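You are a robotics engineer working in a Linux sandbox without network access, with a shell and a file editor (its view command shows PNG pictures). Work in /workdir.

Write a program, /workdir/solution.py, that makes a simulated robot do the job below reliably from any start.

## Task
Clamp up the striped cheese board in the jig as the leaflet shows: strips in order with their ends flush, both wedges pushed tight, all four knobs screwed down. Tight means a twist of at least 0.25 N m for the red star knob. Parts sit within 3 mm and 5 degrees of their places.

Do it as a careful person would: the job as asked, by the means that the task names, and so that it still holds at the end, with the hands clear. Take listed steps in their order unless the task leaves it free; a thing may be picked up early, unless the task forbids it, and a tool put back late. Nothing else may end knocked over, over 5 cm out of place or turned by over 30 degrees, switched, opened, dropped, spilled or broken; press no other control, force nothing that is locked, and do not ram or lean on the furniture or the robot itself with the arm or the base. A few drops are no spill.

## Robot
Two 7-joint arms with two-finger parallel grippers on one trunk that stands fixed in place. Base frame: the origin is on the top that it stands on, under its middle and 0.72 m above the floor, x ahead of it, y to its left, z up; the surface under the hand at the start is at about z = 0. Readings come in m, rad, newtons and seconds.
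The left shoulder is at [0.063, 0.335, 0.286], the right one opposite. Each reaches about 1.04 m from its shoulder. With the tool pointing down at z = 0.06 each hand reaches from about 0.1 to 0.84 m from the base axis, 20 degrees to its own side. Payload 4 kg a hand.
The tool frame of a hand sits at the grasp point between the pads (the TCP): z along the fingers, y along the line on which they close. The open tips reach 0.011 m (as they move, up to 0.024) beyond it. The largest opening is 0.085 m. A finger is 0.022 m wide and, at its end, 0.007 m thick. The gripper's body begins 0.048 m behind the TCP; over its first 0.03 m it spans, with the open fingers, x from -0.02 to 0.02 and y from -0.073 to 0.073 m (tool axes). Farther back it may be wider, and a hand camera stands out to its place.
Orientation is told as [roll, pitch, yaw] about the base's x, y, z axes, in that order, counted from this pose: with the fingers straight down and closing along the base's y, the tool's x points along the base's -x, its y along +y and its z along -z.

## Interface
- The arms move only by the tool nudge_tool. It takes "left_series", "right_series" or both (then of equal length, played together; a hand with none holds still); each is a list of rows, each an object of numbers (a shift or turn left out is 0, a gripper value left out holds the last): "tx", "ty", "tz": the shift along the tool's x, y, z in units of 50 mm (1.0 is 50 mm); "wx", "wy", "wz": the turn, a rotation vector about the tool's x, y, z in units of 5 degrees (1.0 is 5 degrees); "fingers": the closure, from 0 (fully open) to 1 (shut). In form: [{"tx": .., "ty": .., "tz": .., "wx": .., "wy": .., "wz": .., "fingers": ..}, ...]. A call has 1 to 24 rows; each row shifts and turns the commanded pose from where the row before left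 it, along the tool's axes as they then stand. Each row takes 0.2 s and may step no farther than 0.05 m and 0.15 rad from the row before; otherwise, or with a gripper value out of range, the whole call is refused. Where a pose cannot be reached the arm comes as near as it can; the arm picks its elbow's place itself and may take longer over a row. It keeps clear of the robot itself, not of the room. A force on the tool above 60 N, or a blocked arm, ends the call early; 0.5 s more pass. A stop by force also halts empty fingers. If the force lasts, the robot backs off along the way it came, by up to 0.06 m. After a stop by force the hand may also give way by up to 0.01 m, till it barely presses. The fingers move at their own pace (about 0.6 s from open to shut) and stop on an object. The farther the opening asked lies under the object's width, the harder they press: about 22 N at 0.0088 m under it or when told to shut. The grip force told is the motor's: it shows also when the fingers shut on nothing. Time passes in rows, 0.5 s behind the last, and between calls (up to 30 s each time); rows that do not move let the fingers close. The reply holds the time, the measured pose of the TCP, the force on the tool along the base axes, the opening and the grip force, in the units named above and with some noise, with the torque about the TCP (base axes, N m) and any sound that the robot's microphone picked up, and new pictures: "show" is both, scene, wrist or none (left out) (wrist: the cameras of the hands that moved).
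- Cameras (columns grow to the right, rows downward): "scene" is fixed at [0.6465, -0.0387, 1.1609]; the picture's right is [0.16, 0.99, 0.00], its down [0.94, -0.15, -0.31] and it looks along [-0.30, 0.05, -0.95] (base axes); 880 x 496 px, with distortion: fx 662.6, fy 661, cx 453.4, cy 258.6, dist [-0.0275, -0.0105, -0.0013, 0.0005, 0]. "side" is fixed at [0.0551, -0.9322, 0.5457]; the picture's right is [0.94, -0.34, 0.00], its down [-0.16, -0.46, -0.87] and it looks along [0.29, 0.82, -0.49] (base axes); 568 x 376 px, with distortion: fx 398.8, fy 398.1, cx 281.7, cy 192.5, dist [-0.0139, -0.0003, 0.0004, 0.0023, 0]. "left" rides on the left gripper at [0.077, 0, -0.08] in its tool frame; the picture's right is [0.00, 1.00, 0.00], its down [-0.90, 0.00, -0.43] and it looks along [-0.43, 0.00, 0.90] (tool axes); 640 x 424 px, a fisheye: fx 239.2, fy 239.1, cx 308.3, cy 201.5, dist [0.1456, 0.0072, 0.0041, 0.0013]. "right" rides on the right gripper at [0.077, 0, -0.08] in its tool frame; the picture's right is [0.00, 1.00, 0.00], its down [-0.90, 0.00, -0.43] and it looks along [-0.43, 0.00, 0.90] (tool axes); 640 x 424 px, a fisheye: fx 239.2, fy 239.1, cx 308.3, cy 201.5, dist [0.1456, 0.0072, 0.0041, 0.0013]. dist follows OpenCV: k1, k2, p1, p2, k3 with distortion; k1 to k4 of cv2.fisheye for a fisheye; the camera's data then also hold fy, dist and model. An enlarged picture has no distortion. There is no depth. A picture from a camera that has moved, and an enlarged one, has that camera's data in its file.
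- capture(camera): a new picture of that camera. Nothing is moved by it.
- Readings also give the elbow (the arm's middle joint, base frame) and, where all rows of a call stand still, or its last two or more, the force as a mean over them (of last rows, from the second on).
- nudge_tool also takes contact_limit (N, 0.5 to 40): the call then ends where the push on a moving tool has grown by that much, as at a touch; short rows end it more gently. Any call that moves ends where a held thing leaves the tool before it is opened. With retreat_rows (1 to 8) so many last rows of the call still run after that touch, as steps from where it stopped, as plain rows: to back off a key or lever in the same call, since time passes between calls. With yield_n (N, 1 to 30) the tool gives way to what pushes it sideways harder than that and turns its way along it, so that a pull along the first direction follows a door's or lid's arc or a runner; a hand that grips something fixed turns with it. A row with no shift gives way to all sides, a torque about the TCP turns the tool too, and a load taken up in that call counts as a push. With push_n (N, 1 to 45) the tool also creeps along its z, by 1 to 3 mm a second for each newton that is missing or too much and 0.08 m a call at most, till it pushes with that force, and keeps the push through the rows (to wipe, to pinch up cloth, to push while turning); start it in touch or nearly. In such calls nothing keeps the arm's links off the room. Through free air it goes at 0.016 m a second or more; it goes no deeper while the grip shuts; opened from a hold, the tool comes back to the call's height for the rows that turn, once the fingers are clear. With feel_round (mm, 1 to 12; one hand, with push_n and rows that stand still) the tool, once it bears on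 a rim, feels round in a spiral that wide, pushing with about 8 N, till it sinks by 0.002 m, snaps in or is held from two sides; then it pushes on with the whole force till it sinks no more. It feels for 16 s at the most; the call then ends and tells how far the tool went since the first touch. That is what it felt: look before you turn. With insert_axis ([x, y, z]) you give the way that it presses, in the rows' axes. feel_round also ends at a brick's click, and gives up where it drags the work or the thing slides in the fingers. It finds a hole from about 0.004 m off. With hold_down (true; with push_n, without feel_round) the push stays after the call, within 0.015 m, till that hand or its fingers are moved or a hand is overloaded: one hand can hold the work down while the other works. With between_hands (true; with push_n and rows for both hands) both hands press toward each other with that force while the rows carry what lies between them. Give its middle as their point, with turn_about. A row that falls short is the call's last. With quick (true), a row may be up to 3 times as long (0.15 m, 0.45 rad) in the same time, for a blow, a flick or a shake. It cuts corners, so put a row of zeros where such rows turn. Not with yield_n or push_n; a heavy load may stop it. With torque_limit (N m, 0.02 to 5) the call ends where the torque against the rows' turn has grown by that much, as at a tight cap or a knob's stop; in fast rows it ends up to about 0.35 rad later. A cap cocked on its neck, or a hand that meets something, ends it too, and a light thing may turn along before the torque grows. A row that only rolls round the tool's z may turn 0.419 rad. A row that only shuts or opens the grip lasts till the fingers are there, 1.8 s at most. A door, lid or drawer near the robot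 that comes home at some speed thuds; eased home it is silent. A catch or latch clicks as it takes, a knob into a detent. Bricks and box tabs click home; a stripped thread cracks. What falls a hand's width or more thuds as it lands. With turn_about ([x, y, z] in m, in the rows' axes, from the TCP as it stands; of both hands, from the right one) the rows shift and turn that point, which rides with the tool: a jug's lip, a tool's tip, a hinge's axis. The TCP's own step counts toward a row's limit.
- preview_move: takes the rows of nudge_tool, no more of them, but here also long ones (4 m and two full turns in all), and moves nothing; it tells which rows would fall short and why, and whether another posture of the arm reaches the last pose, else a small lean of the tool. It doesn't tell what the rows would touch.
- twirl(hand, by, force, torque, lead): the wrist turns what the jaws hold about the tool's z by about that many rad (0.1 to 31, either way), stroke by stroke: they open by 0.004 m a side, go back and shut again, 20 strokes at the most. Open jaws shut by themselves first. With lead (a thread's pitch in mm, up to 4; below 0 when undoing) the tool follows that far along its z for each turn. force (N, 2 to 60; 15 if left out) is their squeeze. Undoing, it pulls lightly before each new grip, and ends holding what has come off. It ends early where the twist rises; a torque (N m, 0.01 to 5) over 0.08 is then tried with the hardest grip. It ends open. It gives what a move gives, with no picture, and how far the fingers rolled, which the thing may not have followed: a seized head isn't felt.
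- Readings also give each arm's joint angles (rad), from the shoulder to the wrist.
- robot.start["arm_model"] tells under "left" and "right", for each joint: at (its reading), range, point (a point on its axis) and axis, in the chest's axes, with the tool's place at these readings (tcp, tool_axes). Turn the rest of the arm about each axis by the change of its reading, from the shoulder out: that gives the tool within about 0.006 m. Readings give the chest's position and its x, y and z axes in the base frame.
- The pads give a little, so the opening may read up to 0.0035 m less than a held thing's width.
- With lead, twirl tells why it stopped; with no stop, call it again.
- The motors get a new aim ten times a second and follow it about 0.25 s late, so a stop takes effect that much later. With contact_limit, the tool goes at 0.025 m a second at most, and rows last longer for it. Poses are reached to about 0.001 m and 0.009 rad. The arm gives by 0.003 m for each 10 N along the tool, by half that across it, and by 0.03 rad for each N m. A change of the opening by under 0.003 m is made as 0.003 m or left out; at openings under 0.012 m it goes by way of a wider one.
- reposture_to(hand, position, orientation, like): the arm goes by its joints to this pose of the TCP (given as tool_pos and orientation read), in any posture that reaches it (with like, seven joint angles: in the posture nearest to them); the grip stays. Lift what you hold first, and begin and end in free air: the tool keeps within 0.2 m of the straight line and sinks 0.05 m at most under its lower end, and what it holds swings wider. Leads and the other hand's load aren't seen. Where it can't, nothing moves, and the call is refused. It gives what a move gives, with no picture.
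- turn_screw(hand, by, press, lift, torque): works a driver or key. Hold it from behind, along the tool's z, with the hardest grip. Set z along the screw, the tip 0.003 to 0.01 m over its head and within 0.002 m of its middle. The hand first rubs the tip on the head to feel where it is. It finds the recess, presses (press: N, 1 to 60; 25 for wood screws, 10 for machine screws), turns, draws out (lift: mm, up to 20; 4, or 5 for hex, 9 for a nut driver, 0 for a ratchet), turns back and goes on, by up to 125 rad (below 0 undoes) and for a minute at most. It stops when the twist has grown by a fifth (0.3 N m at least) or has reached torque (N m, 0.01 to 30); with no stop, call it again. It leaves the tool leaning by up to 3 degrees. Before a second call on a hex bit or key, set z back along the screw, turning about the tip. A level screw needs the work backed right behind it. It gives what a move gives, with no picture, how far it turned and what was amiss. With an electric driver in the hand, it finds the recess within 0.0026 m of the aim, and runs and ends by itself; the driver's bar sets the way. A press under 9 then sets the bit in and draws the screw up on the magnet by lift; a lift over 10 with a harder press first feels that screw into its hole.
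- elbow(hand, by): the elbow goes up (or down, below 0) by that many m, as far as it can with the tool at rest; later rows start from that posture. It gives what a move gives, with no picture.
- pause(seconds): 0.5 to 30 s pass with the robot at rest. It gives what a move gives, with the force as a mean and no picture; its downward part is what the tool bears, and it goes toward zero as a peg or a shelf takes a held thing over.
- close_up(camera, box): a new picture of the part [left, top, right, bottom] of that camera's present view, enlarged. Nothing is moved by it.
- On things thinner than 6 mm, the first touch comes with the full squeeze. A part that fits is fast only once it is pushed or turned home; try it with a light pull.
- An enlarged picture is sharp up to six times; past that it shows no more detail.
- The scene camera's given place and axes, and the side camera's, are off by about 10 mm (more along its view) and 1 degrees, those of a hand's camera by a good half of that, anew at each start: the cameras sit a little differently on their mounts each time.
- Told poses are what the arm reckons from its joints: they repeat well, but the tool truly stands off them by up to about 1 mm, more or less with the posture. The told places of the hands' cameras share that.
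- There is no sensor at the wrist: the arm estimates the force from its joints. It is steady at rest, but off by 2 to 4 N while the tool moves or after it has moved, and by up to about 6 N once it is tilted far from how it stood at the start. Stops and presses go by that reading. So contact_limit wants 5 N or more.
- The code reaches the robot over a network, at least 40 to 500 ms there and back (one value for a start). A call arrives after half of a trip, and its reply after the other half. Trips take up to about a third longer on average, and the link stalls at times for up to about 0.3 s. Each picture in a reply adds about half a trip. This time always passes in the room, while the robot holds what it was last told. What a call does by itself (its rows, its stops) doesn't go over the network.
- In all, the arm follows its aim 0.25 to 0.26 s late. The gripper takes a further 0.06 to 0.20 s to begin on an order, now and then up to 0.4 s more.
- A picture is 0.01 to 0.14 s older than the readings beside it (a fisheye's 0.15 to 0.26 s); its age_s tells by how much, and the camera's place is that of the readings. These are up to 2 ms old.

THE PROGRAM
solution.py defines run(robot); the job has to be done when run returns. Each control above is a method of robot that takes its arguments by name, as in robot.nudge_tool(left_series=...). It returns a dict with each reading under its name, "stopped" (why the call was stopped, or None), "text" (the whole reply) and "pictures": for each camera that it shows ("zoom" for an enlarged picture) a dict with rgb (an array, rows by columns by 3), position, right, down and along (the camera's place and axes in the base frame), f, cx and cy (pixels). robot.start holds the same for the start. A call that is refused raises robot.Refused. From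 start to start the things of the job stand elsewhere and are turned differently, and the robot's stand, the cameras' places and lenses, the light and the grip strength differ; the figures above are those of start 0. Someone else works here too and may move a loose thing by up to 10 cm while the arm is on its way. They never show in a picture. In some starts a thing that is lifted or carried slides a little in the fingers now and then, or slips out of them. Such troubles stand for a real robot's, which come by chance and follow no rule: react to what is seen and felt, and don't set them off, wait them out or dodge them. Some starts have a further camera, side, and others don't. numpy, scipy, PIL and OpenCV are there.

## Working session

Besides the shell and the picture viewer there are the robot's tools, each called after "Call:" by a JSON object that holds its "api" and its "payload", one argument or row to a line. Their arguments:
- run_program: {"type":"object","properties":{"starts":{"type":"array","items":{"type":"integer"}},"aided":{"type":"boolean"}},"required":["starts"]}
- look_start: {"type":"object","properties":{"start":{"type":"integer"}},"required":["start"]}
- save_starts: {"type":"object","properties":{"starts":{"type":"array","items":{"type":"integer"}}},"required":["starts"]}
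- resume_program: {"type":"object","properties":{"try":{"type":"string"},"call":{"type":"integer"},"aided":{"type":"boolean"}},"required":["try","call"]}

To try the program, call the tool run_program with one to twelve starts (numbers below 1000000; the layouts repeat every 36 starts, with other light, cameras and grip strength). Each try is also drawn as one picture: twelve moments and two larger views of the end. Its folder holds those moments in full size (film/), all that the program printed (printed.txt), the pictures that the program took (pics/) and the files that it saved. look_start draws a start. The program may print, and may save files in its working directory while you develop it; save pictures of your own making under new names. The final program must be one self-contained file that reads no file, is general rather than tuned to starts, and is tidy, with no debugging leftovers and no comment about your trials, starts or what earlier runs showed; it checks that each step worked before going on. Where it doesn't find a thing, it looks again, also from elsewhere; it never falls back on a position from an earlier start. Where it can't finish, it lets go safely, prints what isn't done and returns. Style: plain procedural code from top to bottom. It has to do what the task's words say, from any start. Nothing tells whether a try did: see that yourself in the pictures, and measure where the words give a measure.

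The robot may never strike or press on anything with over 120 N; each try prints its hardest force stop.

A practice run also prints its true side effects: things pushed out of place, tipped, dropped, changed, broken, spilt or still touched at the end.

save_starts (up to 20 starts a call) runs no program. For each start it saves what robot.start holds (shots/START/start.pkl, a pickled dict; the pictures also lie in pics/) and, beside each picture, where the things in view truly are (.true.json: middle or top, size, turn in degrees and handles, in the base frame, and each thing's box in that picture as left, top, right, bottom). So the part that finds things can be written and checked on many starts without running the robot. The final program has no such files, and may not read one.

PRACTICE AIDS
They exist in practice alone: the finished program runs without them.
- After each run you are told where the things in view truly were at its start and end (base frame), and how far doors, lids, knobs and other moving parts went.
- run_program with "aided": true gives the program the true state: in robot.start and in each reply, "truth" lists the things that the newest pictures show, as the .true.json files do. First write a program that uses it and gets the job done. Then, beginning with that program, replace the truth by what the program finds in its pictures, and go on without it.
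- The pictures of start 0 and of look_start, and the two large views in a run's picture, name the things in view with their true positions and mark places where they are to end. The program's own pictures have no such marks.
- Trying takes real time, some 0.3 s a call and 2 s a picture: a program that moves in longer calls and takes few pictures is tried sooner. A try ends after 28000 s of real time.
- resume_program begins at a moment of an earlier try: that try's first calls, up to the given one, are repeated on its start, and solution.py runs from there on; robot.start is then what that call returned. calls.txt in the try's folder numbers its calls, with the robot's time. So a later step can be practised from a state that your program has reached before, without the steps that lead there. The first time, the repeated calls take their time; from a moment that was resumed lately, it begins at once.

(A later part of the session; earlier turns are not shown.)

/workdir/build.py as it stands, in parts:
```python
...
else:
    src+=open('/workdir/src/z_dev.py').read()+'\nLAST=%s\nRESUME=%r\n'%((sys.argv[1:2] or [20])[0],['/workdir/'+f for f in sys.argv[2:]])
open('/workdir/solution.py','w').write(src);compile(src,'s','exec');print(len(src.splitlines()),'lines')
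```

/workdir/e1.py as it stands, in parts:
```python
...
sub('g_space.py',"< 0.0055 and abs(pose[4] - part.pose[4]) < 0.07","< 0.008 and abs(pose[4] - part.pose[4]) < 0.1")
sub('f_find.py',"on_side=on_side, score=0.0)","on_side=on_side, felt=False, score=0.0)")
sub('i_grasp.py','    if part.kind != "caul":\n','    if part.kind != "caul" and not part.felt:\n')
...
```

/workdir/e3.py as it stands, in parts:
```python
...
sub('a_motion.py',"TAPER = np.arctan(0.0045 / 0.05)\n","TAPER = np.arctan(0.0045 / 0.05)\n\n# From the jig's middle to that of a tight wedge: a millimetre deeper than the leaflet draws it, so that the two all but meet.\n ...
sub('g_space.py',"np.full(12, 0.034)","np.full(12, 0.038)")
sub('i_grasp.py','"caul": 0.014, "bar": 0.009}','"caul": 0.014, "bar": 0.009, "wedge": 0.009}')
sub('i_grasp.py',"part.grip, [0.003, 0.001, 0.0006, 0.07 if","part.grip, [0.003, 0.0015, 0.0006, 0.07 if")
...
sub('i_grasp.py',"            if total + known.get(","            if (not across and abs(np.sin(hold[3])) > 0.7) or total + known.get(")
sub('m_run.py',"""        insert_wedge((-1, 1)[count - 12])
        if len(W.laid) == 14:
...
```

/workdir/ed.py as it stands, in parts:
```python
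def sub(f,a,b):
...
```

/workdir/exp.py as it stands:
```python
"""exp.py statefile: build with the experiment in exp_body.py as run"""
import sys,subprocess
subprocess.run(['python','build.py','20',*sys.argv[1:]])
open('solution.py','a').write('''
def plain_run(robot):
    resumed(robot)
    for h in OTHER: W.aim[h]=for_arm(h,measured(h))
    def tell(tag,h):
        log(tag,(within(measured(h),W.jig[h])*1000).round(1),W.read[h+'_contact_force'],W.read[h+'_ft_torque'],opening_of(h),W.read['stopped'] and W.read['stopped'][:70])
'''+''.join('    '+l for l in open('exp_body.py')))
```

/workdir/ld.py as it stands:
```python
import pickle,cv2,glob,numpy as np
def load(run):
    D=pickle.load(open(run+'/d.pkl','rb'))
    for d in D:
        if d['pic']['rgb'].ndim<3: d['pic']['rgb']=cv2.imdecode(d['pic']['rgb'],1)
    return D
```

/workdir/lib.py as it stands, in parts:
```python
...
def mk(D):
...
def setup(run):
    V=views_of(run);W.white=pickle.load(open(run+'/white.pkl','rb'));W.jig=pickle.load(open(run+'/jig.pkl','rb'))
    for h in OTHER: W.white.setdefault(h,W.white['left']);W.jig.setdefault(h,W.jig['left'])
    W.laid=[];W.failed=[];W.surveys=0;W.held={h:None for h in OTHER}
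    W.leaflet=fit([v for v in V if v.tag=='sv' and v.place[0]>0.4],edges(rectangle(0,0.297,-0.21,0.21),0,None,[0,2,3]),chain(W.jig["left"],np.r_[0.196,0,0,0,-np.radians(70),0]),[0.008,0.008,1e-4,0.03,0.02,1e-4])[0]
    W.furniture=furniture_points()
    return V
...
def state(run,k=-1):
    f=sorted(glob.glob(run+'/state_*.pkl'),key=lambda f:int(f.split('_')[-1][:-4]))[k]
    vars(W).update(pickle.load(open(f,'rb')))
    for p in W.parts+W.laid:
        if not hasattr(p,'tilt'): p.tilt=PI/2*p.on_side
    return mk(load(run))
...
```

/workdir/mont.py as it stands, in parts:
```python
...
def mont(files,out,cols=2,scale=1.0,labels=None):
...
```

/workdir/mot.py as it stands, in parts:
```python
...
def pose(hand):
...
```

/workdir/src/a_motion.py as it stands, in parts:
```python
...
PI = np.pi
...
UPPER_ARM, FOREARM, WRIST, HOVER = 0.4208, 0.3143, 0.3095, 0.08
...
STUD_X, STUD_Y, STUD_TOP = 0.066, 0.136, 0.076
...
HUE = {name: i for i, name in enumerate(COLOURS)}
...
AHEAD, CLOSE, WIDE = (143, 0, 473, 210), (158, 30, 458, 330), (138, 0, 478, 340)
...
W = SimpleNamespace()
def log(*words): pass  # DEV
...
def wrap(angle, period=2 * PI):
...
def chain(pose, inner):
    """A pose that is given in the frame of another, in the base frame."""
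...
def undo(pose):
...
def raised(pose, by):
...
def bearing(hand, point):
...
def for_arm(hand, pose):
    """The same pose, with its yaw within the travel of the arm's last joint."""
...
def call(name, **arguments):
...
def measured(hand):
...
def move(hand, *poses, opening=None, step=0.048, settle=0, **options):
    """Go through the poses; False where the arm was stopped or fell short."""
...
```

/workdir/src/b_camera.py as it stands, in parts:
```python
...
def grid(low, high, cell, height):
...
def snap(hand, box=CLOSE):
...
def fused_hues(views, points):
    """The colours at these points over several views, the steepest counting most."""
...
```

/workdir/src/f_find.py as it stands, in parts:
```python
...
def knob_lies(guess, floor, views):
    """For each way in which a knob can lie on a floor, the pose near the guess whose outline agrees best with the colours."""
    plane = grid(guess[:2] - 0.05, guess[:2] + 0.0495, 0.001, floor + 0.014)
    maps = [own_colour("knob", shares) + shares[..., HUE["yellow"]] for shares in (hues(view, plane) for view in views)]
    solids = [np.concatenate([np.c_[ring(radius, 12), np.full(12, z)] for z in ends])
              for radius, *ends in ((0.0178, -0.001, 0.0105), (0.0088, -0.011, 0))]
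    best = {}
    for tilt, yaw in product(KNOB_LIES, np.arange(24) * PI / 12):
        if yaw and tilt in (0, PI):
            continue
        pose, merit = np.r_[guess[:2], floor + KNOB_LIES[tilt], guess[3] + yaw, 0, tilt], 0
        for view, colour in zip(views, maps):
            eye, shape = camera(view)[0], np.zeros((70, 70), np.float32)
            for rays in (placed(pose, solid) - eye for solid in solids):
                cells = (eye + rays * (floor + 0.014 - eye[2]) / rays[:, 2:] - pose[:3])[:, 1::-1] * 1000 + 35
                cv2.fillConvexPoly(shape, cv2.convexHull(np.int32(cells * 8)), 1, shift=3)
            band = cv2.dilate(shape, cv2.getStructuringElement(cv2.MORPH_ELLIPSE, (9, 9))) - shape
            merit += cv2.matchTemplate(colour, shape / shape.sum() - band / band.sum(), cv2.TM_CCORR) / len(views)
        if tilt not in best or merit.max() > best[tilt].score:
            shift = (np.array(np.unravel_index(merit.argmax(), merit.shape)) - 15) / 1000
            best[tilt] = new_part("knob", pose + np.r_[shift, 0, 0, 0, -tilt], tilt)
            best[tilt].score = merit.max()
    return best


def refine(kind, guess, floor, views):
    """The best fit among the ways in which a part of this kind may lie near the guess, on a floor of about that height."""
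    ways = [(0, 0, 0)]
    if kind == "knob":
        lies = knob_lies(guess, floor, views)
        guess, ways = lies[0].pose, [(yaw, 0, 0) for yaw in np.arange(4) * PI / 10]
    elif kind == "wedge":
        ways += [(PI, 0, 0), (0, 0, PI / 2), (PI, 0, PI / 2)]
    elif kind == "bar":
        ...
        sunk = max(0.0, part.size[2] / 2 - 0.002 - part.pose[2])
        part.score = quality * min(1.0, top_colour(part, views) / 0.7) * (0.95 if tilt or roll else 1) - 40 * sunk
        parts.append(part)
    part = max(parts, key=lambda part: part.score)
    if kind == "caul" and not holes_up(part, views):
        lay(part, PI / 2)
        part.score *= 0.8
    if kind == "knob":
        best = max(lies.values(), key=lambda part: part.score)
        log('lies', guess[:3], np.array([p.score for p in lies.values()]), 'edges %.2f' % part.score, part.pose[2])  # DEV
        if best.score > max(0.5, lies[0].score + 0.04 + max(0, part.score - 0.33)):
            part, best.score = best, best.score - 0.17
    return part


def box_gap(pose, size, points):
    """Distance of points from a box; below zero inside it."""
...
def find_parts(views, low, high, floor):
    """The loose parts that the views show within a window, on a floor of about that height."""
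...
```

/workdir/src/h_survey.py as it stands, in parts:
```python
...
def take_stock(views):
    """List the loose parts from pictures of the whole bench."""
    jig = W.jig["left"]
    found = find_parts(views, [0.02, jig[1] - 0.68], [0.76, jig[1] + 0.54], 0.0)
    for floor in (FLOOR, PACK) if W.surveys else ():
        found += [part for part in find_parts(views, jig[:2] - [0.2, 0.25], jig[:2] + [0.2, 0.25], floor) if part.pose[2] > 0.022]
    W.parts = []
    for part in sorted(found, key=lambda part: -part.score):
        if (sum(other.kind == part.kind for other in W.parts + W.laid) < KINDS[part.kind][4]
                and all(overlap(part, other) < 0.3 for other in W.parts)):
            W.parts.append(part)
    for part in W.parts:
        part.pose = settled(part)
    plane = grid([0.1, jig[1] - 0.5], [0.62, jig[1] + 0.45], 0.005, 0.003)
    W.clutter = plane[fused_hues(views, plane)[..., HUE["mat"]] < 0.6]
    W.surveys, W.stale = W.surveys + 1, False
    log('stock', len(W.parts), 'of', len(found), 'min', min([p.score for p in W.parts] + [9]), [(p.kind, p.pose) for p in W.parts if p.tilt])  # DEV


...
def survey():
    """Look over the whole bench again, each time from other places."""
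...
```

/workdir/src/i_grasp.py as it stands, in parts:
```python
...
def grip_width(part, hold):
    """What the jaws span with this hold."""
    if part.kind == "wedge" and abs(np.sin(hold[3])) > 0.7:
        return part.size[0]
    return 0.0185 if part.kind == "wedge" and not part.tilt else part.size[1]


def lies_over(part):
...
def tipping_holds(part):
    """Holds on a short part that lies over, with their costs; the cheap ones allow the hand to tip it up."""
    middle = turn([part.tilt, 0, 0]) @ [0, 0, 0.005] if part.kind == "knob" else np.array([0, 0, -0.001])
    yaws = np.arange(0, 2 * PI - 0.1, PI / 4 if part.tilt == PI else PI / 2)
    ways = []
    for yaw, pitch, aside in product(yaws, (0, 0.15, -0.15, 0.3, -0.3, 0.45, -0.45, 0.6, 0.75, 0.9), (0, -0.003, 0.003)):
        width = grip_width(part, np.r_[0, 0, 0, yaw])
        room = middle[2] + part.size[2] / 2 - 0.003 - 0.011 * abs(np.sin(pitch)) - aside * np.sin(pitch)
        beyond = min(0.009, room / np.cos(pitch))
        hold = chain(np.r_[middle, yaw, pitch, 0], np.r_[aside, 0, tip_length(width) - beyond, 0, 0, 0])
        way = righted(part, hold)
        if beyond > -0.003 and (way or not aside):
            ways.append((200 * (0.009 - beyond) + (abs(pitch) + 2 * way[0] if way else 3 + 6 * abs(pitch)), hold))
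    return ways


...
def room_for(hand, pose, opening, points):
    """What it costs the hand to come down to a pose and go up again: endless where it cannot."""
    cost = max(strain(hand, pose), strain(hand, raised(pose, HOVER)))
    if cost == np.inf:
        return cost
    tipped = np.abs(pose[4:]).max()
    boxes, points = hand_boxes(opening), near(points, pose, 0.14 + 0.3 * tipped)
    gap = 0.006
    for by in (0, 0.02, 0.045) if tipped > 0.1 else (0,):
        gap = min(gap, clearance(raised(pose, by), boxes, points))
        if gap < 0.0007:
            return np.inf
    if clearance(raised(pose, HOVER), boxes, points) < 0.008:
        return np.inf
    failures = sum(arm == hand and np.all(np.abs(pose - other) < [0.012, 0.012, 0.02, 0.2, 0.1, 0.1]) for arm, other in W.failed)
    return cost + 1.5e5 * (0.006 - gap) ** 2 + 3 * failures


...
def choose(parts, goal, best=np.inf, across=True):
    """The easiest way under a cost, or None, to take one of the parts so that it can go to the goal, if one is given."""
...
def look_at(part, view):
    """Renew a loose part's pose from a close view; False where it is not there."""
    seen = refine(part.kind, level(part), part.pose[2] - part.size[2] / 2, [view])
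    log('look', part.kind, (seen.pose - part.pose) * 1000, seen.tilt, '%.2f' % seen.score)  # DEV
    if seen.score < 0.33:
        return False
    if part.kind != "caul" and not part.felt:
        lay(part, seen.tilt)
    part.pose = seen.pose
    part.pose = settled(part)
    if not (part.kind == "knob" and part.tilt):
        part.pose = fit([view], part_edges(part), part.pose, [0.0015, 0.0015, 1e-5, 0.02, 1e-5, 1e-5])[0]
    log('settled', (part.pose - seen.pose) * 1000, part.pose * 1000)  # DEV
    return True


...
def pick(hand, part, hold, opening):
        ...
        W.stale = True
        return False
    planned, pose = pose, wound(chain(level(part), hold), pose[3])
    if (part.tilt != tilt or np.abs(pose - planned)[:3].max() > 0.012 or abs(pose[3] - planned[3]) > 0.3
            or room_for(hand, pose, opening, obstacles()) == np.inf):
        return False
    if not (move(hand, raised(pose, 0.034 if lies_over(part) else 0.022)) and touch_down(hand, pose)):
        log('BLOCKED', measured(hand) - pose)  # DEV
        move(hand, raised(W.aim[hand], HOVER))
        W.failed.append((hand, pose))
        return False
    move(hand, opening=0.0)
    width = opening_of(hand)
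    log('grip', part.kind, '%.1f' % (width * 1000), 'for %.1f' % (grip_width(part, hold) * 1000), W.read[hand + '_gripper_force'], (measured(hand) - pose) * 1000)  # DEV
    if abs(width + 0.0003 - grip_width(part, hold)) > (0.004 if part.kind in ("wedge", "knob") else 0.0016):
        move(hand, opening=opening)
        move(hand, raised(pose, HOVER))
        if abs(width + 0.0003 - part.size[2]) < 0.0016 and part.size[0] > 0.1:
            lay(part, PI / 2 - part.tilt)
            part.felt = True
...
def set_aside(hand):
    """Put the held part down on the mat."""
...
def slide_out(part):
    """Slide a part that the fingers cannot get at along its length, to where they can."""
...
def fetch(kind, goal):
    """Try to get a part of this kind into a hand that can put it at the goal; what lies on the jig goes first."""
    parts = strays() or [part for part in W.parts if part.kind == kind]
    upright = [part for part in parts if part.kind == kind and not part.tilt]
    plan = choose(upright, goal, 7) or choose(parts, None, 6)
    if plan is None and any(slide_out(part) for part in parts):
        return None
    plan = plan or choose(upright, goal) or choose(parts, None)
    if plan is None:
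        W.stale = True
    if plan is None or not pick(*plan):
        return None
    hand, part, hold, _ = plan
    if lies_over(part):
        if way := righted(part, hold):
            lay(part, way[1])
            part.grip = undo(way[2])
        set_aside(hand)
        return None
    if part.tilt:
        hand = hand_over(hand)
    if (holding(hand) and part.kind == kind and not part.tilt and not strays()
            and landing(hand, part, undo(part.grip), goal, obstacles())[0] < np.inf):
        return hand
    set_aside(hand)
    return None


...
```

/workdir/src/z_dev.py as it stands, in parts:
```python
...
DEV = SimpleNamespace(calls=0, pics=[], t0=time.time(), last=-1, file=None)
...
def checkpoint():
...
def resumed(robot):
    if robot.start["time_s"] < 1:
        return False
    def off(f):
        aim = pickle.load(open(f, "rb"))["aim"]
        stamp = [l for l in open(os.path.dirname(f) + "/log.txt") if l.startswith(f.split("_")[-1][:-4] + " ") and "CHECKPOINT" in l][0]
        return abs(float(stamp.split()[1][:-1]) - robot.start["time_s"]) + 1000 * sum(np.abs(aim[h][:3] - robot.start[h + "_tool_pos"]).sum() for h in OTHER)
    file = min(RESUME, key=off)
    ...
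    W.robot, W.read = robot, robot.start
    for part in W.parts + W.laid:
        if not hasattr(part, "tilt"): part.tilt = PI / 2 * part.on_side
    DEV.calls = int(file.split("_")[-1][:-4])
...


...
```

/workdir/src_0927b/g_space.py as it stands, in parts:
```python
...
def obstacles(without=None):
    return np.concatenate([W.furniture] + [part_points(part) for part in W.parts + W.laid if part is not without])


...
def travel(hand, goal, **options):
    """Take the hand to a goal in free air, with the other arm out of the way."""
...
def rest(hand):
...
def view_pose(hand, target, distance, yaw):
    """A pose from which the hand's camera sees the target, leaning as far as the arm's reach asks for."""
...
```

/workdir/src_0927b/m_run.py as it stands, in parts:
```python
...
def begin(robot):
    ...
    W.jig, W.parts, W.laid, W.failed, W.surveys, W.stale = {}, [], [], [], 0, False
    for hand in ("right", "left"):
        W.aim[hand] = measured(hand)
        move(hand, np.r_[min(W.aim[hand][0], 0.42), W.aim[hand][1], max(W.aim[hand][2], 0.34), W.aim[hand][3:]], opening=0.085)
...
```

```bash
cd /workdir; grep -vE "settled|CHECK" runs/024_start34/log.txt | awk '!/lies/ || /\[0\.[5-9]| 0\.[6-9][0-9]* *[]0]/' | cut -c1-200 | head -120
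```

```text
452 1046s SURVEY
482 1087s lies [ 0.312 -0.039  0.011] [0.501 0.562 0.659 0.477] edges 0.38 0.01120072868844688
482 1087s lies [0.529 0.891 0.011] [0.577 0.577 0.49  0.497] edges 0.61 0.010969549793490768
482 1087s lies [0.507 0.797 0.011] [0.521 0.512 0.465 0.453] edges 0.60 0.011599087525070825
482 1087s lies [ 0.312 -0.04   0.011] [0.59  0.647 0.647 0.555] edges 0.35 0.011759425193777656
482 1087s lies [0.419 0.66  0.048] [0.275 0.309 0.321 0.226] edges 0.29 0.05433433670213474
482 1087s stock 3 of 3 min 0.48895925 [('knob', array([ 0.309, -0.036,  0.017,  1.047,  0.   ,  0.   ]))]
482 1087s plan left knob [ 0.309 -0.036  0.017  1.047  0.     0.   ] hold [-0.    -0.014  0.012  1.571 -0.45   0.   ] 0.0525 cost 4.22 False
485 1111s lies [ 0.312 -0.037  0.011] [0.789 0.778 0.809 0.724] edges 0.33 0.017866571929963788
485 1111s look knob [  9.5  -5.8   1.1 286.2   2.   -3.4] 0 0.33
485 1111s plan left knob [ 0.318 -0.042  0.011  1.357 -0.    -0.003] hold [ 0.    0.    0.02  0.   -0.    0.  ] 0.0525 cost 0.51 True
488 1116s lies [ 0.312 -0.036  0.011] [0.642 0.691 0.851 0.642] edges 0.28 0.012394713998736012
488 1116s look knob [ -10.     7.     5.8 6021.4    0.     3.4] 1.5707963267948966 0.68
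488 1116s plan left knob [ 0.3 -0.   0.   7.4  0.   0. ] hold [-0.    -0.014  0.012  1.571 -0.45   0.   ] 0.0525 cost 4.22 False
491 1120s lies [ 0.311 -0.037  0.011] [0.799 0.782 0.802 0.728] edges 0.30 0.011498325718480487
491 1120s look knob [  4.1  -4.   -5.3 324.   12.8  53.3] 0 0.30
491 1120s SURVEY
521 1165s lies [ 0.312 -0.039  0.011] [0.634 0.701 0.774 0.593] edges 0.35 0.009470364740124852
521 1165s lies [0.528 0.891 0.011] [0.523 0.534 0.442 0.502] edges 0.56 0.011989115276893326
521 1165s lies [0.506 0.797 0.011] [0.515 0.516 0.468 0.448] edges 0.56 0.010430061753270376
521 1165s lies [0.406 0.664 0.048] [0.267 0.278 0.305 0.189] edges 0.30 0.056943896674898506
521 1165s stock 3 of 3 min 0.5599208678148351 [('knob', array([ 0.309, -0.036,  0.017,  1.047,  0.   ,  0.   ]))]
521 1165s plan left knob [ 0.309 -0.036  0.017  1.047  0.     0.   ] hold [-0.    -0.014  0.012  1.571 -0.45   0.   ] 0.0525 cost 4.22 False
524 1182s lies [ 0.312 -0.037  0.011] [0.789 0.781 0.814 0.724] edges 0.28 0.010593492709754059
524 1182s look knob [   2.6   -3.7   -6.2 1139.3    4.8   -7.4] 0 0.28
524 1182s SURVEY
554 1225s lies [ 0.312 -0.039  0.011] [0.656 0.7   0.804 0.604] edges 0.38 0.010959725623542183
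554 1225s lies [0.529 0.891 0.011] [0.445 0.449 0.389 0.437] edges 0.56 0.01028209028461037
554 1225s lies [0.506 0.797 0.011] [0.424 0.477 0.45  0.43 ] edges 0.58 0.010015877795694945
554 1225s lies [0.404 0.661 0.048] [0.263 0.263 0.294 0.163] edges 0.27 0.05265758398043856
554 1225s stock 3 of 5 min 0.5627103 [('knob', array([ 0.309, -0.036,  0.017,  1.047,  0.   ,  0.   ]))]
554 1225s plan left knob [ 0.309 -0.036  0.017  1.047  0.     0.   ] hold [-0.    -0.014  0.012  1.571 -0.45   0.   ] 0.0525 cost 4.22 False
557 1247s lies [ 0.312 -0.038  0.011] [0.783 0.777 0.81  0.709] edges 0.35 0.01816013194224595
557 1247s look knob [ 10.   -6.1   1.4 286.2   2.3  -6.9] 0 0.35
557 1247s plan left knob [ 0.319 -0.042  0.011  1.37  -0.    -0.007] hold [ 0.    0.    0.02  0.   -0.    0.  ] 0.0525 cost 0.51 True
560 1252s lies [ 0.312 -0.035  0.011] [0.645 0.691 0.828 0.63 ] edges 0.28 0.01278273495026779
560 1252s look knob [ -10.     8.     5.8 6021.4    0.     6.9] 1.5707963267948966 0.66
560 1252s plan left knob [ 0.3 -0.   0.   7.4  0.   0. ] hold [-0.    -0.014  0.012  1.571 -0.45   0.   ] 0.0525 cost 4.22 False
563 1256s lies [ 0.312 -0.037  0.011] [0.791 0.776 0.808 0.723] edges 0.30 0.009961652489590182
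563 1256s look knob [  2.8  -4.3  -6.8 330.   -5.1  49.3] 0 0.30
563 1256s SURVEY
593 1296s lies [ 0.313 -0.039  0.011] [0.524 0.586 0.694 0.512] edges 0.35 0.008851173417010435
593 1296s lies [0.529 0.89  0.011] [0.594 0.593 0.506 0.523] edges 0.61 0.010491043593390066
593 1296s lies [0.507 0.797 0.011] [0.561 0.553 0.472 0.486] edges 0.61 0.01077741431185216
593 1296s lies [0.406 0.648 0.048] [0.275 0.31  0.325 0.225] edges 0.25 0.0492163891579874
593 1296s stock 3 of 5 min 0.52447146 [('knob', array([ 0.309, -0.036,  0.017,  1.047,  0.   ,  0.   ]))]
593 1296s plan left knob [ 0.309 -0.036  0.017  1.047  0.     0.   ] hold [-0.    -0.014  0.012  1.571 -0.45   0.   ] 0.0525 cost 4.22 False
596 1321s lies [ 0.311 -0.037  0.011] [0.787 0.782 0.81  0.712] edges 0.30 0.012481865098345426
596 1321s look knob [  4.7  -4.   -4.3 348.2 -14.2  49.5] 0 0.30
596 1321s SURVEY
626 1367s lies [ 0.312 -0.039  0.011] [0.639 0.705 0.792 0.586] edges 0.36 0.011001026827642785
626 1367s lies [0.529 0.89  0.011] [0.585 0.593 0.475 0.578] edges 0.62 0.009845622419808516
626 1367s lies [0.507 0.797 0.011] [0.588 0.586 0.495 0.518] edges 0.61 0.011493079561626537
626 1367s lies [ 0.311 -0.042  0.011] [0.531 0.647 0.574 0.567] edges 0.35 0.010365814830092471
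626 1367s lies [0.41  0.655 0.048] [0.259 0.279 0.292 0.183] edges 0.27 0.05305545037292703
626 1367s lies [0.406 0.652 0.048] [0.24  0.254 0.282 0.162] edges 0.28 0.05508437785986034
626 1367s stock 3 of 3 min 0.6083998202711013 [('knob', array([ 0.309, -0.036,  0.017,  1.047,  0.   ,  0.   ]))]
626 1367s plan left knob [ 0.309 -0.036  0.017  1.047  0.     0.   ] hold [-0.    -0.014  0.012  1.571 -0.45   0.   ] 0.0525 cost 4.22 False
629 1394s lies [ 0.312 -0.037  0.011] [0.786 0.777 0.807 0.724] edges 0.26 0.011165864246784174
629 1394s look knob [   3.2   -4.    -5.6 1114.2   26.8   -7.5] 0 0.26
629 1394s SURVEY
659 1436s lies [ 0.312 -0.039  0.011] [0.641 0.702 0.796 0.603] edges 0.36 0.010776891339011609
659 1436s lies [0.529 0.891 0.011] [0.556 0.562 0.472 0.559] edges 0.60 0.009239739712847918
659 1436s lies [0.506 0.797 0.011] [0.428 0.469 0.417 0.416] edges 0.55 0.011067421814093634
659 1436s lies [0.405 0.661 0.048] [0.264 0.288 0.302 0.188] edges 0.28 0.053105656672019844
659 1436s stock 3 of 4 min 0.54894555 [('knob', array([ 0.309, -0.036,  0.017,  1.047,  0.   ,  0.   ]))]
659 1436s plan left knob [ 0.309 -0.036  0.017  1.047  0.     0.   ] hold [-0.    -0.014  0.012  1.571 -0.45   0.   ] 0.0525 cost 4.22 False
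662 1459s lies [ 0.311 -0.037  0.011] [0.791 0.779 0.81  0.721] edges 0.31 0.01154042520883564
662 1459s look knob [  3.6  -3.7  -5.3 357.2 -21.1  46.6] 0 0.31
662 1459s SURVEY
692 1500s lies [ 0.312 -0.039  0.011] [0.502 0.573 0.678 0.489] edges 0.37 0.011587341073978432
692 1500s lies [0.529 0.891 0.011] [0.62  0.615 0.508 0.537] edges 0.63 0.010114511173200585
692 1500s lies [0.507 0.797 0.011] [0.547 0.542 0.477 0.47 ] edges 0.61 0.010910597101430464
692 1500s lies [ 0.312 -0.04   0.011] [0.575 0.636 0.636 0.549] edges 0.37 0.012587250975188072
692 1500s lies [0.406 0.648 0.048] [0.27  0.306 0.318 0.224] edges 0.26 0.04943356684104693
692 1500s stock 3 of 3 min 0.50845003 [('knob', array([ 0.309, -0.036,  0.017,  1.047,  0.   ,  0.   ]))]
692 1500s plan left knob [ 0.309 -0.036  0.017  1.047  0.     0.   ] hold [-0.    -0.014  0.012  1.571 -0.45   0.   ] 0.0525 cost 4.22 False
695 1524s lies [ 0.312 -0.037  0.011] [0.789 0.777 0.806 0.711] edges 0.30 0.010883978286221827
695 1524s look knob [  3.3  -3.2  -5.9 373.4 -16.8  56.5] 0 0.30
695 1524s SURVEY
725 1570s lies [ 0.312 -0.039  0.011] [0.633 0.702 0.796 0.585] edges 0.35 0.011543175358756753
725 1570s lies [0.529 0.89  0.011] [0.47  0.476 0.402 0.459] edges 0.62 0.011139831527138292
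725 1570s lies [0.507 0.797 0.011] [0.522 0.518 0.455 0.443] edges 0.61 0.011791632216345676
725 1570s lies [ 0.31  -0.042  0.011] [0.532 0.646 0.573 0.565] edges 0.35 0.011119367749830036
725 1570s lies [0.407 0.664 0.048] [0.259 0.277 0.295 0.181] edges 0.29 0.05565006290349703
725 1570s stock 3 of 3 min 0.6144480694073089 [('knob', array([ 0.309, -0.036,  0.017,  1.047,  0.   ,  0.   ]))]
725 1570s plan left knob [ 0.309 -0.036  0.017  1.047  0.     0.   ] hold [-0.    -0.014  0.012  1.571 -0.45   0.   ] 0.0525 cost 4.22 False
728 1590s lies [ 0.312 -0.037  0.011] [0.791 0.771 0.813 0.722] edges 0.30 0.01049531636101482
728 1590s look knob [  3.4  -2.7  -6.3 352.  -14.1  51.1] 0 0.30
728 1590s SURVEY
758 1632s lies [ 0.312 -0.039  0.011] [0.638 0.688 0.797 0.582] edges 0.38 0.010823586572202976
758 1632s lies [0.529 0.891 0.011] [0.531 0.538 0.448 0.526] edges 0.61 0.010177287776278895
758 1632s lies [0.506 0.797 0.011] [0.444 0.476 0.432 0.429] edges 0.57 0.010892523749292799
758 1632s lies [ 0.312 -0.04   0.011] [0.637 0.664 0.608 0.577] edges 0.37 0.010816598494190878
758 1632s lies [0.404 0.661 0.048] [0.269 0.283 0.305 0.182] edges 0.27 0.05214958348823717
758 1632s stock 3 of 7 min 0.5745056 [('knob', array([ 0.309, -0.036,  0.017,  1.047,  0.   ,  0.   ]))]
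758 1632s plan left knob [ 0.309 -0.036  0.017  1.047  0.     0.   ] hold [-0.    -0.014  0.012  1.571 -0.45   0.   ] 0.0525 cost 4.22 False
761 1653s lies [ 0.312 -0.037  0.011] [0.788 0.777 0.806 0.714] edges 0.34 0.017883193849861492
761 1653s look knob [  9.6  -5.9   1.1 299.1   9.7   1.6] 0 0.34
761 1653s plan left knob [ 0.318 -0.042  0.011  1.365  0.     0.002] hold [ 0.    0.    0.02  0.   -0.    0.  ] 0.0525 cost 0.51 True
764 1657s lies [ 0.312 -0.035  0.011] [0.645 0.695 0.836 0.653] edges 0.30 0.011122807401701554
764 1657s look knob [ -10.     7.     5.8 6021.4   -0.    -1.6] 1.5707963267948966 0.67
764 1657s plan left knob [ 0.3 -0.   0.   7.4  0.   0. ] hold [-0.    -0.014  0.012  1.571 -0.45   0.   ] 0.0525 cost 4.22 False
767 1662s lies [ 0.312 -0.037  0.011] [0.806 0.786 0.809 0.727] edges 0.30 0.010411115230369828
767 1662s look knob [  3.8  -3.8  -6.4 328.5   7.7  44.8] 0 0.30
767 1662s SURVEY
797 1702s lies [ 0.313 -0.038  0.011] [0.516 0.58  0.683 0.504] edges 0.34 0.008394710794777955
797 1702s lies [0.529 0.89  0.011] [0.53  0.529 0.466 0.457] edges 0.58 0.010264207071481733
797 1702s lies [0.507 0.797 0.011] [0.463 0.458 0.424 0.409] edges 0.53 0.010753412150499735
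797 1702s lies [ 0.312 -0.04   0.011] [0.577 0.644 0.648 0.558] edges 0.38 0.013620426252817511
797 1702s lies [0.406 0.648 0.048] [0.275 0.31  0.32  0.228] edges 0.23 0.052966998639640654
797 1702s stock 3 of 3 min 0.51278275 [('knob', array([ 0.309, -0.036,  0.017,  1.047,  0.   ,  0.   ]))]
797 1702s plan left knob [ 0.309 -0.036  0.017  1.047  0.     0.   ] hold [-0.    -0.014  0.012  1.571 -0.45   0.   ] 0.0525 cost 4.22 False
800 1722s lies [ 0.312 -0.037  0.011] [0.788 0.778 0.802 0.723] edges 0.28 0.010195671875557743
800 1722s look knob [  4.1  -0.8  -6.6 230.  -14.9  36.7] 0 0.28
800 1722s SURVEY
830 1768s lies [ 0.311 -0.039  0.011] [0.64  0.702 0.795 0.588] edges 0.37 0.009989832807962472
830 1768s lies [0.529 0.891 0.011] [0.382 0.39  0.341 0.39 ] edges 0.38 0.0075590496045664125
830 1768s lies [0.507 0.797 0.011] [0.41  0.409 0.414 0.352] edges 0.44 0.010625021226589945
830 1768s lies [ 0.31  -0.042  0.011] [0.533 0.649 0.574 0.564] edges 0.34 0.013650932179821296
```

```bash
cd /workdir; python - <<'E'
from ld import load
from mont import mont
import pickle
D=load('runs/024_start34')
S=[d for d in D if d['tag'].split()[0] in ('485','488')]
mont([d['pic']['rgb'][120:440,160:480] for d in S],'v/a.png',2,1.3,labels=[d['tag'] for d in S])
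import cv2
keep=[d for d in D if int(d['tag'].split()[0])<=525]
pickle.dump(keep,open('runs/024_start34/d.pkl','wb'))
E
```

```text
(no output)
```

View /workdir/v/a.png

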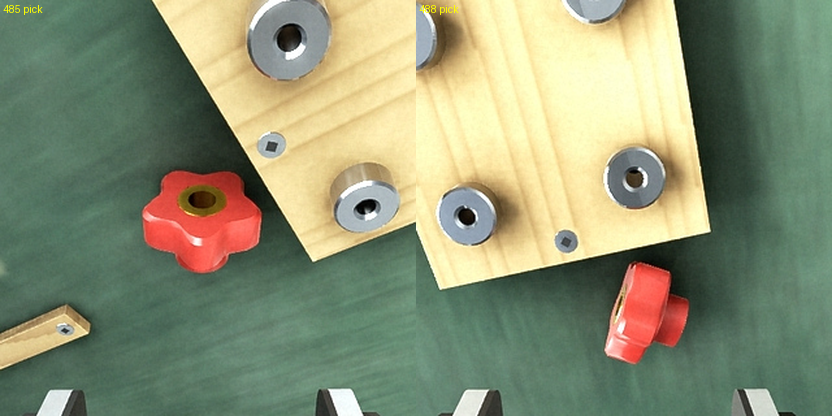

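```bash
cd /workdir && python - <<'E'
from ed import *
sub('f_find.py','((0.0178, -0.001, 0.0105), (0.0088, -0.011, 0))','((0.0172, -0.001, 0.0105), (0.0092, -0.011, 0))')
sub('f_find.py','def refine(kind, guess, floor, views):','def refine(kind, guess, floor, views, expected=None):')
sub('f_find.py','''        best = max(lies.values(), key=lambda part: part.score)
        log('lies', guess[:3], np.array([p.score for p in lies.values()]), 'edges %.2f' % part.score, part.pose[2])  # DEV
        if best.score > max(0.5, lies[0].score + 0.04 + max(0, part.score - 0.33)):
            part, best.score = best, best.score - 0.17
''','''        if max(p.score for p in lies.values()) > 0.55: log('lies', guess[:3], np.array([p.score for p in lies.values()]), 'edges %.2f %.1f' % (part.score, part.pose[2] * 1000))  # DEV
        merits = {tilt: way.score + 0.08 * (tilt == expected) for tilt, way in lies.items()}
        merits[0] += 0.02 + max(0, part.score - 0.38)
        best = lies[max(merits, key=merits.get)]
        if best.tilt and best.score > 0.55:
            part, best.score = best, best.score - 0.17
''')
sub('i_grasp.py','part.pose[2] - part.size[2] / 2, [view])','part.pose[2] - part.size[2] / 2, [view], part.tilt)')
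sub('i_grasp.py','''            part.grip = undo(way[2])
        set_aside(hand)
        return None''','''            part.grip = undo(way[2])
        set_aside(hand)
        W.stale = True
        return None''')
E
cat > exp_body.py <<'E'
W.parts=[]
survey()
dice=np.random.default_rng(3)
home = np.r_[-STUD_X, STUD_Y, 0.072, 0, 0, 0]
def local(x,y):
    h='left';vs=[]
    rest('right');travel(h,for_arm(h,np.r_[x,y,0.25,-PI,0,0]),opening=0.085)
    for dx,dy,d in ((0.0,0.0,0.2),(0.1,0.1,0.38),(-0.1,-0.1,0.38)):
        move(h,view_pose(h,[x+dx,y+dy],d,-PI),settle=1);vs.append(snap(h,AHEAD))
    found=[f for f in find_parts(vs,[x-0.2,y-0.2],[x+0.2,y+0.2],0.0) if f.kind=='knob']
    log('FOUND',[(f.pose[[0,1,3]],round(f.tilt,1),round(float(f.score),2)) for f in found])
    W.parts=[p for p in W.parts if np.abs(p.pose[:2]-[x,y]).max()>0.2]+found
    W.stale=False
    return found
idle=0
for n in range(40):
    if W.read['time_s']>1750 or idle>4: break
    mine=sorted([p for p in W.parts if p.kind=='knob'],key=lambda p:p.pose[1])[:1]
    if not mine: break
    others=[p for p in W.parts if not any(p is q for q in mine)]
    W.parts=list(mine)
    h=fetch('knob',home)
    W.parts+=others;idle+=1
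    if W.stale: local(*mine[0].pose[:2])
    if h is None: continue
    idle=0
    x,y=0.45+dice.uniform(-0.03,0.03),0.15+dice.uniform(-0.03,0.03)
    p=np.r_[x,y,dice.uniform(0.08,0.14),bearing(h,[x,y])-PI+dice.uniform(-1,1),0,0]
    travel(h,p);s=dice.uniform(0,0.8)
    call('nudge_tool',**{h+'_series':[dict(ty=s,fingers=0.5),dict(ty=s),dict(ty=s)]});W.aim[h]=for_arm(h,measured(h));W.held[h]=None
    log('DROP',p[2],s)
    move(h,raised(W.aim[h],0.08))
    local(x,y)
    checkpoint()
E
python exp.py runs/020_start34/state_452.pkl
```

```text
1754 lines
```

Call:
{"api": "resume_program", "payload": {
  "try": "023_start34",
  "call": 491
}}

```text
start 34: the program ran to its end; ended at 1176 s after 66 calls; force stops 0; side effects: none; picture: runs/025_start34/film.png
truly, at the start (base frame, m): walnut strip middle [0.151, 0.961, 0.01], turned 106.0 degrees; maple strip middle [0.309, 0.303, 0.016], turned -61.0 degrees; padauk strip middle [0.323, 0.813, 0.016], turned -93.0 degrees; maple strip middle [0.336, 0.148, 0.016], turned -73.0 degrees; walnut strip middle [0.345, 0.955, 0.016], turned -85.0 degrees; cherry strip middle [0.453, 0.107, 0.01], turned 3.0 degrees; walnut strip middle [0.328, 0.707, 0.016], turned -82.0 degrees; maple strip middle [0.345, 0.885, 0.016], turned -95.0 degrees; padauk strip middle [0.161, 0.074, 0.01], turned -102.0 degrees; maple strip middle [0.386, 0.753, 0.016], turned -90.0 degrees; walnut strip middle [0.314, 0.233, 0.016], turned -89.0 degrees; pressure bar middle [0.356, -0.024, 0.009], turned -109.0 degrees; yellow wedge middle [0.647, 0.24, 0.016], turned 137.0 degrees; clamping caul middle [0.5, 0.498, 0.012], turned -83.0 degrees; yellow wedge middle [0.445, 0.235, 0.016], turned 29.0 degrees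; clamping caul middle [0.54, 0.145, 0.012], turned -97.0 degrees
truly, at the end (base frame, m): walnut strip middle [0.347, 0.523, 0.028], turned -90.0 degrees; maple strip middle [0.347, 0.48, 0.028], turned -90.0 degrees; padauk strip middle [0.348, 0.494, 0.028], turned -90.0 degrees; maple strip middle [0.348, 0.61, 0.028], turned 90.0 degrees; walnut strip middle [0.348, 0.465, 0.028], turned 90.0 degrees; cherry strip middle [0.347, 0.545, 0.028], turned 90.0 degrees; walnut strip middle [0.348, 0.625, 0.028], turned 90.0 degrees; maple strip middle [0.347, 0.582, 0.028], turned -90.0 degrees; padauk strip middle [0.348, 0.596, 0.028], turned -90.0 degrees; maple strip middle [0.347, 0.508, 0.028], turned 90.0 degrees; walnut strip middle [0.347, 0.567, 0.028], turned -90.0 degrees; pressure bar middle [0.348, 0.449, 0.027], turned -90.0 degrees; yellow wedge middle [0.375, 0.431, 0.034], turned 84.0 degrees; clamping caul middle [0.415, 0.52, 0.049], turned -90.0 degrees; yellow wedge middle [0.323, 0.432, 0.034], turned -85.0 degrees; clamping caul middle [0.283, 0.519, 0.049], turned 90.0 degrees
resumed /020_start34/state_452.pkl 813.8
time 1176 real 152
```

```bash
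cd /workdir; grep -vE "settled|CHECK|lies|look knob" runs/025_start34/log.txt | cut -c1-170 | head -70
```

```text
452 1046s SURVEY
482 1087s stock 3 of 5 min 0.48799926 [('knob', array([ 0.309, -0.036,  0.017,  1.047,  0.   ,  0.   ]))]
482 1087s plan left knob [ 0.309 -0.036  0.017  1.047  0.     0.   ] hold [-0.    -0.014  0.012  1.571 -0.45   0.   ] 0.0525 cost 4.22 False
487 1108s BLOCKED [-0.     0.     0.019  0.002 -0.001 -0.002]
488 1110s plan right knob [ 0.31  -0.036  0.017  1.047  0.     0.   ] hold [-0.    -0.014  0.012  1.571 -0.45   0.   ] 0.0525 cost 4.17 False
493 1119s plan left knob [ 0.313 -0.04   0.017  4.451  0.     0.   ] hold [-0.    -0.014  0.012  1.571 -0.45   0.   ] 0.0525 cost 4.23 False
501 1138s BLOCKED [-0.    -0.001  0.018 -0.     0.002 -0.005]
502 1139s plan right knob [ 0.314 -0.039  0.017  4.451  0.     0.   ] hold [-0.    -0.014  0.012  1.571 -0.45   0.   ] 0.0525 cost 4.17 False
509 1158s plan left knob [ 0.3 -0.   0.   7.1  0.   0. ] hold [-0.    -0.014  0.012  1.571 -0.45   0.   ] 0.0525 cost 4.22 False
517 1175s BLOCKED [-0.001  0.     0.018  0.002 -0.002  0.   ]
```

```bash
cd /workdir && python - <<'E'
from ed import *
sub('h_survey.py','''    plane = grid([0.1, jig[1] - 0.5], [0.62, jig[1] + 0.45], 0.005, 0.003)
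    W.clutter = plane[fused_hues(views, plane)[..., HUE["mat"]] < 0.6]
''','''    plane = grid([0.1, jig[1] - 0.75], [0.62, jig[1] + 0.45], 0.005, 0.003)
    W.clutter = plane[fused_hues(views, plane)[..., HUE["mat"]] < 0.6]
    W.foreign = W.clutter[W.clutter[:, 1] < jig[1] - 0.52][::2] + [0, 0, 0.04]
    for part in W.parts:
        W.foreign = W.foreign[box_gap(part.pose, part.size + [0, 0, 0.1], W.foreign) > 0.045]
''')
sub('h_survey.py','''    """List the loose parts from pictures of the whole bench."""''','''    """List the loose parts from pictures of the whole bench, and mark where the mat is not bare."""''')
sub('g_space.py','np.concatenate([W.furniture] +','np.concatenate([W.furniture, W.foreign] +')
sub('m_run.py','''    for hand in ("right", "left"):
        W.aim''','''    W.foreign = np.zeros((0, 3))
    for hand in ("right", "left"):
        W.aim''')
sub('i_grasp.py','sum(arm == hand and np.all(np.abs(pose - other) <','sum(arm in (hand, None) and np.all(np.abs(wrap(pose - other)) <')
sub('i_grasp.py','''        move(hand, raised(W.aim[hand], HOVER))
        W.failed.append((hand, pose))
        return False
    move(hand, opening=0.0)''','''        move(hand, raised(W.aim[hand], HOVER))
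        W.failed.append((None, pose))
        return False
    move(hand, opening=0.0)''')
sub('z_dev.py','''    for part in W.parts + W.laid:''','''    vars(W).setdefault("foreign", np.zeros((0, 3)))
    for part in W.parts + W.laid:''')
sub('/workdir/lib.py',"    W.laid=[];W.failed=[];","    W.foreign=np.zeros((0,3));W.laid=[];W.failed=[];")
sub('/workdir/lib.py',"    for p in W.parts+W.laid:\n","    vars(W).setdefault('foreign',np.zeros((0,3)))\n    for p in W.parts+W.laid:\n")
E
python exp.py runs/020_start34/state_452.pkl
```

```text
1759 lines
```

Call:
{"api": "resume_program", "payload": {
  "try": "023_start34",
  "call": 491
}}

```text
start 34: the program ran to its end; ended at 1204 s after 91 calls; force stops 0; side effects: none; picture: runs/026_start34/film.png
truly, at the start (base frame, m): walnut strip middle [0.151, 0.961, 0.01], turned 106.0 degrees; maple strip middle [0.309, 0.303, 0.016], turned -61.0 degrees; padauk strip middle [0.323, 0.813, 0.016], turned -93.0 degrees; maple strip middle [0.336, 0.148, 0.016], turned -73.0 degrees; walnut strip middle [0.345, 0.955, 0.016], turned -85.0 degrees; cherry strip middle [0.453, 0.107, 0.01], turned 3.0 degrees; walnut strip middle [0.328, 0.707, 0.016], turned -82.0 degrees; maple strip middle [0.345, 0.885, 0.016], turned -95.0 degrees; padauk strip middle [0.161, 0.074, 0.01], turned -102.0 degrees; maple strip middle [0.386, 0.753, 0.016], turned -90.0 degrees; walnut strip middle [0.314, 0.233, 0.016], turned -89.0 degrees; pressure bar middle [0.356, -0.024, 0.009], turned -109.0 degrees; yellow wedge middle [0.647, 0.24, 0.016], turned 137.0 degrees; clamping caul middle [0.5, 0.498, 0.012], turned -83.0 degrees; yellow wedge middle [0.445, 0.235, 0.016], turned 29.0 degrees; clamping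 caul middle [0.54, 0.145, 0.012], turned -97.0 degrees
truly, at the end (base frame, m): walnut strip middle [0.347, 0.523, 0.028], turned -90.0 degrees; maple strip middle [0.347, 0.48, 0.028], turned -90.0 degrees; padauk strip middle [0.348, 0.494, 0.028], turned -90.0 degrees; maple strip middle [0.348, 0.61, 0.028], turned 90.0 degrees; walnut strip middle [0.348, 0.465, 0.028], turned 90.0 degrees; cherry strip middle [0.347, 0.545, 0.028], turned 90.0 degrees; walnut strip middle [0.348, 0.625, 0.028], turned 90.0 degrees; maple strip middle [0.347, 0.582, 0.028], turned -90.0 degrees; padauk strip middle [0.348, 0.596, 0.028], turned -90.0 degrees; maple strip middle [0.347, 0.508, 0.028], turned 90.0 degrees; walnut strip middle [0.347, 0.567, 0.028], turned -90.0 degrees; pressure bar middle [0.348, 0.449, 0.027], turned -90.0 degrees; yellow wedge middle [0.375, 0.431, 0.034], turned 84.0 degrees; clamping caul middle [0.415, 0.52, 0.049], turned -90.0 degrees; yellow wedge middle [0.323, 0.432, 0.034], turned -85.0 degrees; clamping caul middle [0.283, 0.519, 0.049], turned 90.0 degrees
resumed /020_start34/state_452.pkl 813.8
time 1204 real 181
```

```bash
cd /workdir; grep -vE "settled|CHECK|lies|look knob" runs/026_start34/log.txt | cut -c1-150 | head -70
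```

```text
452 1046s SURVEY
482 1084s stock 3 of 4 min 0.46909732 [('knob', array([ 0.31 , -0.035,  0.017,  1.047,  0.   ,  0.   ]))]
482 1084s plan left knob [ 0.325 -0.009  0.017  1.047 -0.     0.   ] hold [ 0.    -0.005  0.014  1.571 -0.     0.   ] 0.0525 cost 6.43 False
482 1084s push right [-0.051 -0.589  0.032  2.619 -0.     0.   ] cost 1.37
487 1107s plan left knob [ 0.31  -0.035  0.017  1.047  0.     0.   ] hold [ 0.    -0.005  0.014  1.571 -0.     0.   ] 0.0525 cost 6.44 False
494 1122s BLOCKED [ 0.    -0.001  0.013  0.     0.     0.002]
495 1122s plan left knob [ 0.325 -0.01   0.017  1.047 -0.     0.   ] hold [ 0.    -0.005  0.014  1.571 -0.     0.   ] 0.0525 cost 6.43 False
495 1122s push left [-0.051 -0.59   0.032  1.048 -0.     0.   ] cost 0.67
500 1131s plan right knob [ 0.31  -0.036  0.017  1.047  0.     0.   ] hold [ 0.    -0.005  0.014 -1.571 -0.     0.   ] 0.0525 cost 6.39 False
507 1148s BLOCKED [-0.     0.001  0.014 -0.003  0.    -0.003]
508 1149s plan left knob [ 0.326 -0.008  0.017  1.047 -0.     0.   ] hold [ 0.    -0.005  0.014  1.571 -0.     0.   ] 0.0525 cost 6.43 False
508 1149s push right [-0.05  -0.588  0.032  4.189 -0.     0.   ] cost 0.67
513 1158s plan right knob [ 0.311 -0.034  0.017  1.047  0.     0.   ] hold [ 0.    -0.005  0.014  3.142 -0.     0.   ] 0.0525 cost 7.21 False
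518 1164s BLOCKED [-0.     0.     0.013 -0.002 -0.004 -0.002]
519 1165s plan left knob [ 0.324 -0.012  0.017  1.047 -0.     0.   ] hold [ 0.    -0.005  0.014  1.571 -0.     0.   ] 0.0525 cost 6.43 False
519 1165s push right [-0.05  -0.59   0.033  4.191 -0.116 -0.031] cost 1.64
524 1172s plan left knob [ 0.309 -0.038  0.017  1.047  0.     0.   ] hold [ 0.    -0.005  0.014  0.    -0.     0.   ] 0.0525 cost 7.27 False
531 1187s BLOCKED [ 0.     0.     0.014 -0.     0.004 -0.002]
532 1188s plan left knob [ 0.324 -0.01   0.017  1.047 -0.     0.   ] hold [ 0.    -0.005  0.014  1.571 -0.     0.   ] 0.0525 cost 6.43 False
532 1188s push left [-0.052 -0.589  0.033  1.051  0.06   0.104] cost 1.64
537 1195s plan left knob [ 0.309 -0.036  0.017  1.047  0.     0.   ] hold [ 0.    -0.003  0.014  1.571  0.15   0.   ] 0.0525 cost 7.34 False
542 1203s BLOCKED [ 0.001 -0.     0.014  0.    -0.005  0.002]
```

```bash
cd /workdir && python - <<'E'
from ed import *
sub('h_survey.py','''    plane = grid([0.1, jig[1] - 0.75], [0.62, jig[1] + 0.45], 0.005, 0.003)
    W.clutter = plane[fused_hues(views, plane)[..., HUE["mat"]] < 0.6]
    W.foreign = W.clutter[W.clutter[:, 1] < jig[1] - 0.52][::2] + [0, 0, 0.04]
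    for part in W.parts:
        W.foreign = W.foreign[box_gap(part.pose, part.size + [0, 0, 0.1], W.foreign) > 0.045]
''','''    plane = grid([0.1, jig[1] - 0.5], [0.62, jig[1] + 0.45], 0.005, 0.003)
    W.clutter = plane[fused_hues(views, plane)[..., HUE["mat"]] < 0.6]
    plane = grid([0.1, jig[1] - 0.75], [0.62, jig[1] - 0.5], 0.005, 0.02)
    shares = fused_hues(views, plane)
    W.foreign = plane[cv2.blur(shares.sum(-1) - shares[..., HUE["mat"]], (3, 3)) > 0.75] + [0, 0, 0.02]
    for part in W.parts:
        W.foreign = W.foreign[box_gap(part.pose, part.size + [0, 0, 0.1], W.foreign) > 0.008]
''')
sub('i_grasp.py','''    return 0.0185 if part.kind == "wedge" and not part.tilt else part.size[1]''','''    if part.kind == "knob" and 0 < part.tilt < PI and abs(np.sin(hold[3])) < 0.7:
        return 0.022 if part.tilt == PI / 2 else 0.031
    return 0.0185 if part.kind == "wedge" and not part.tilt else part.size[1]''')
sub('i_grasp.py','''        hold = chain(np.r_[middle, yaw, pitch, 0],''','''        hold = chain(np.r_[middle * [1, abs(np.sin(yaw)), 1], yaw, pitch, 0],''')
sub('i_grasp.py','''    if plan is None and any(slide_out(part) for part in parts):''','''    if plan is None and any(slide_out(part) for part in parts if not lies_over(part)):''')
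s=open('exp_body.py').read().replace('W.parts=[]\nsurvey()','survey()').replace('>1750','>1700');open('exp_body.py','w').write(s)
E
cat > t11.py <<'E'
from lib import *
import lib;lib.log=lambda *a:None
state('runs/020_start34');V=[v for v in mk(load('runs/026_start34')) if 'view_from' in v.tag][:10]
take_stock(V);k=[p for p in W.parts if p.tilt];print(len(W.foreign),k[0].pose)
lib.log=print;t=time.time();choose(k,None);print(time.time()-t)
E
python t11.py; python exp.py runs/020_start34/state_452.pkl
```

```text
769 [ 0.31  -0.035  0.017  1.047  0.     0.   ]
plan right knob [ 0.31  -0.035  0.017  1.047  0.     0.   ] hold [ 0.    -0.     0.015  3.142 -0.     0.   ] 0.038 cost 9.56 False
0.1734933853149414
1763 lines
```

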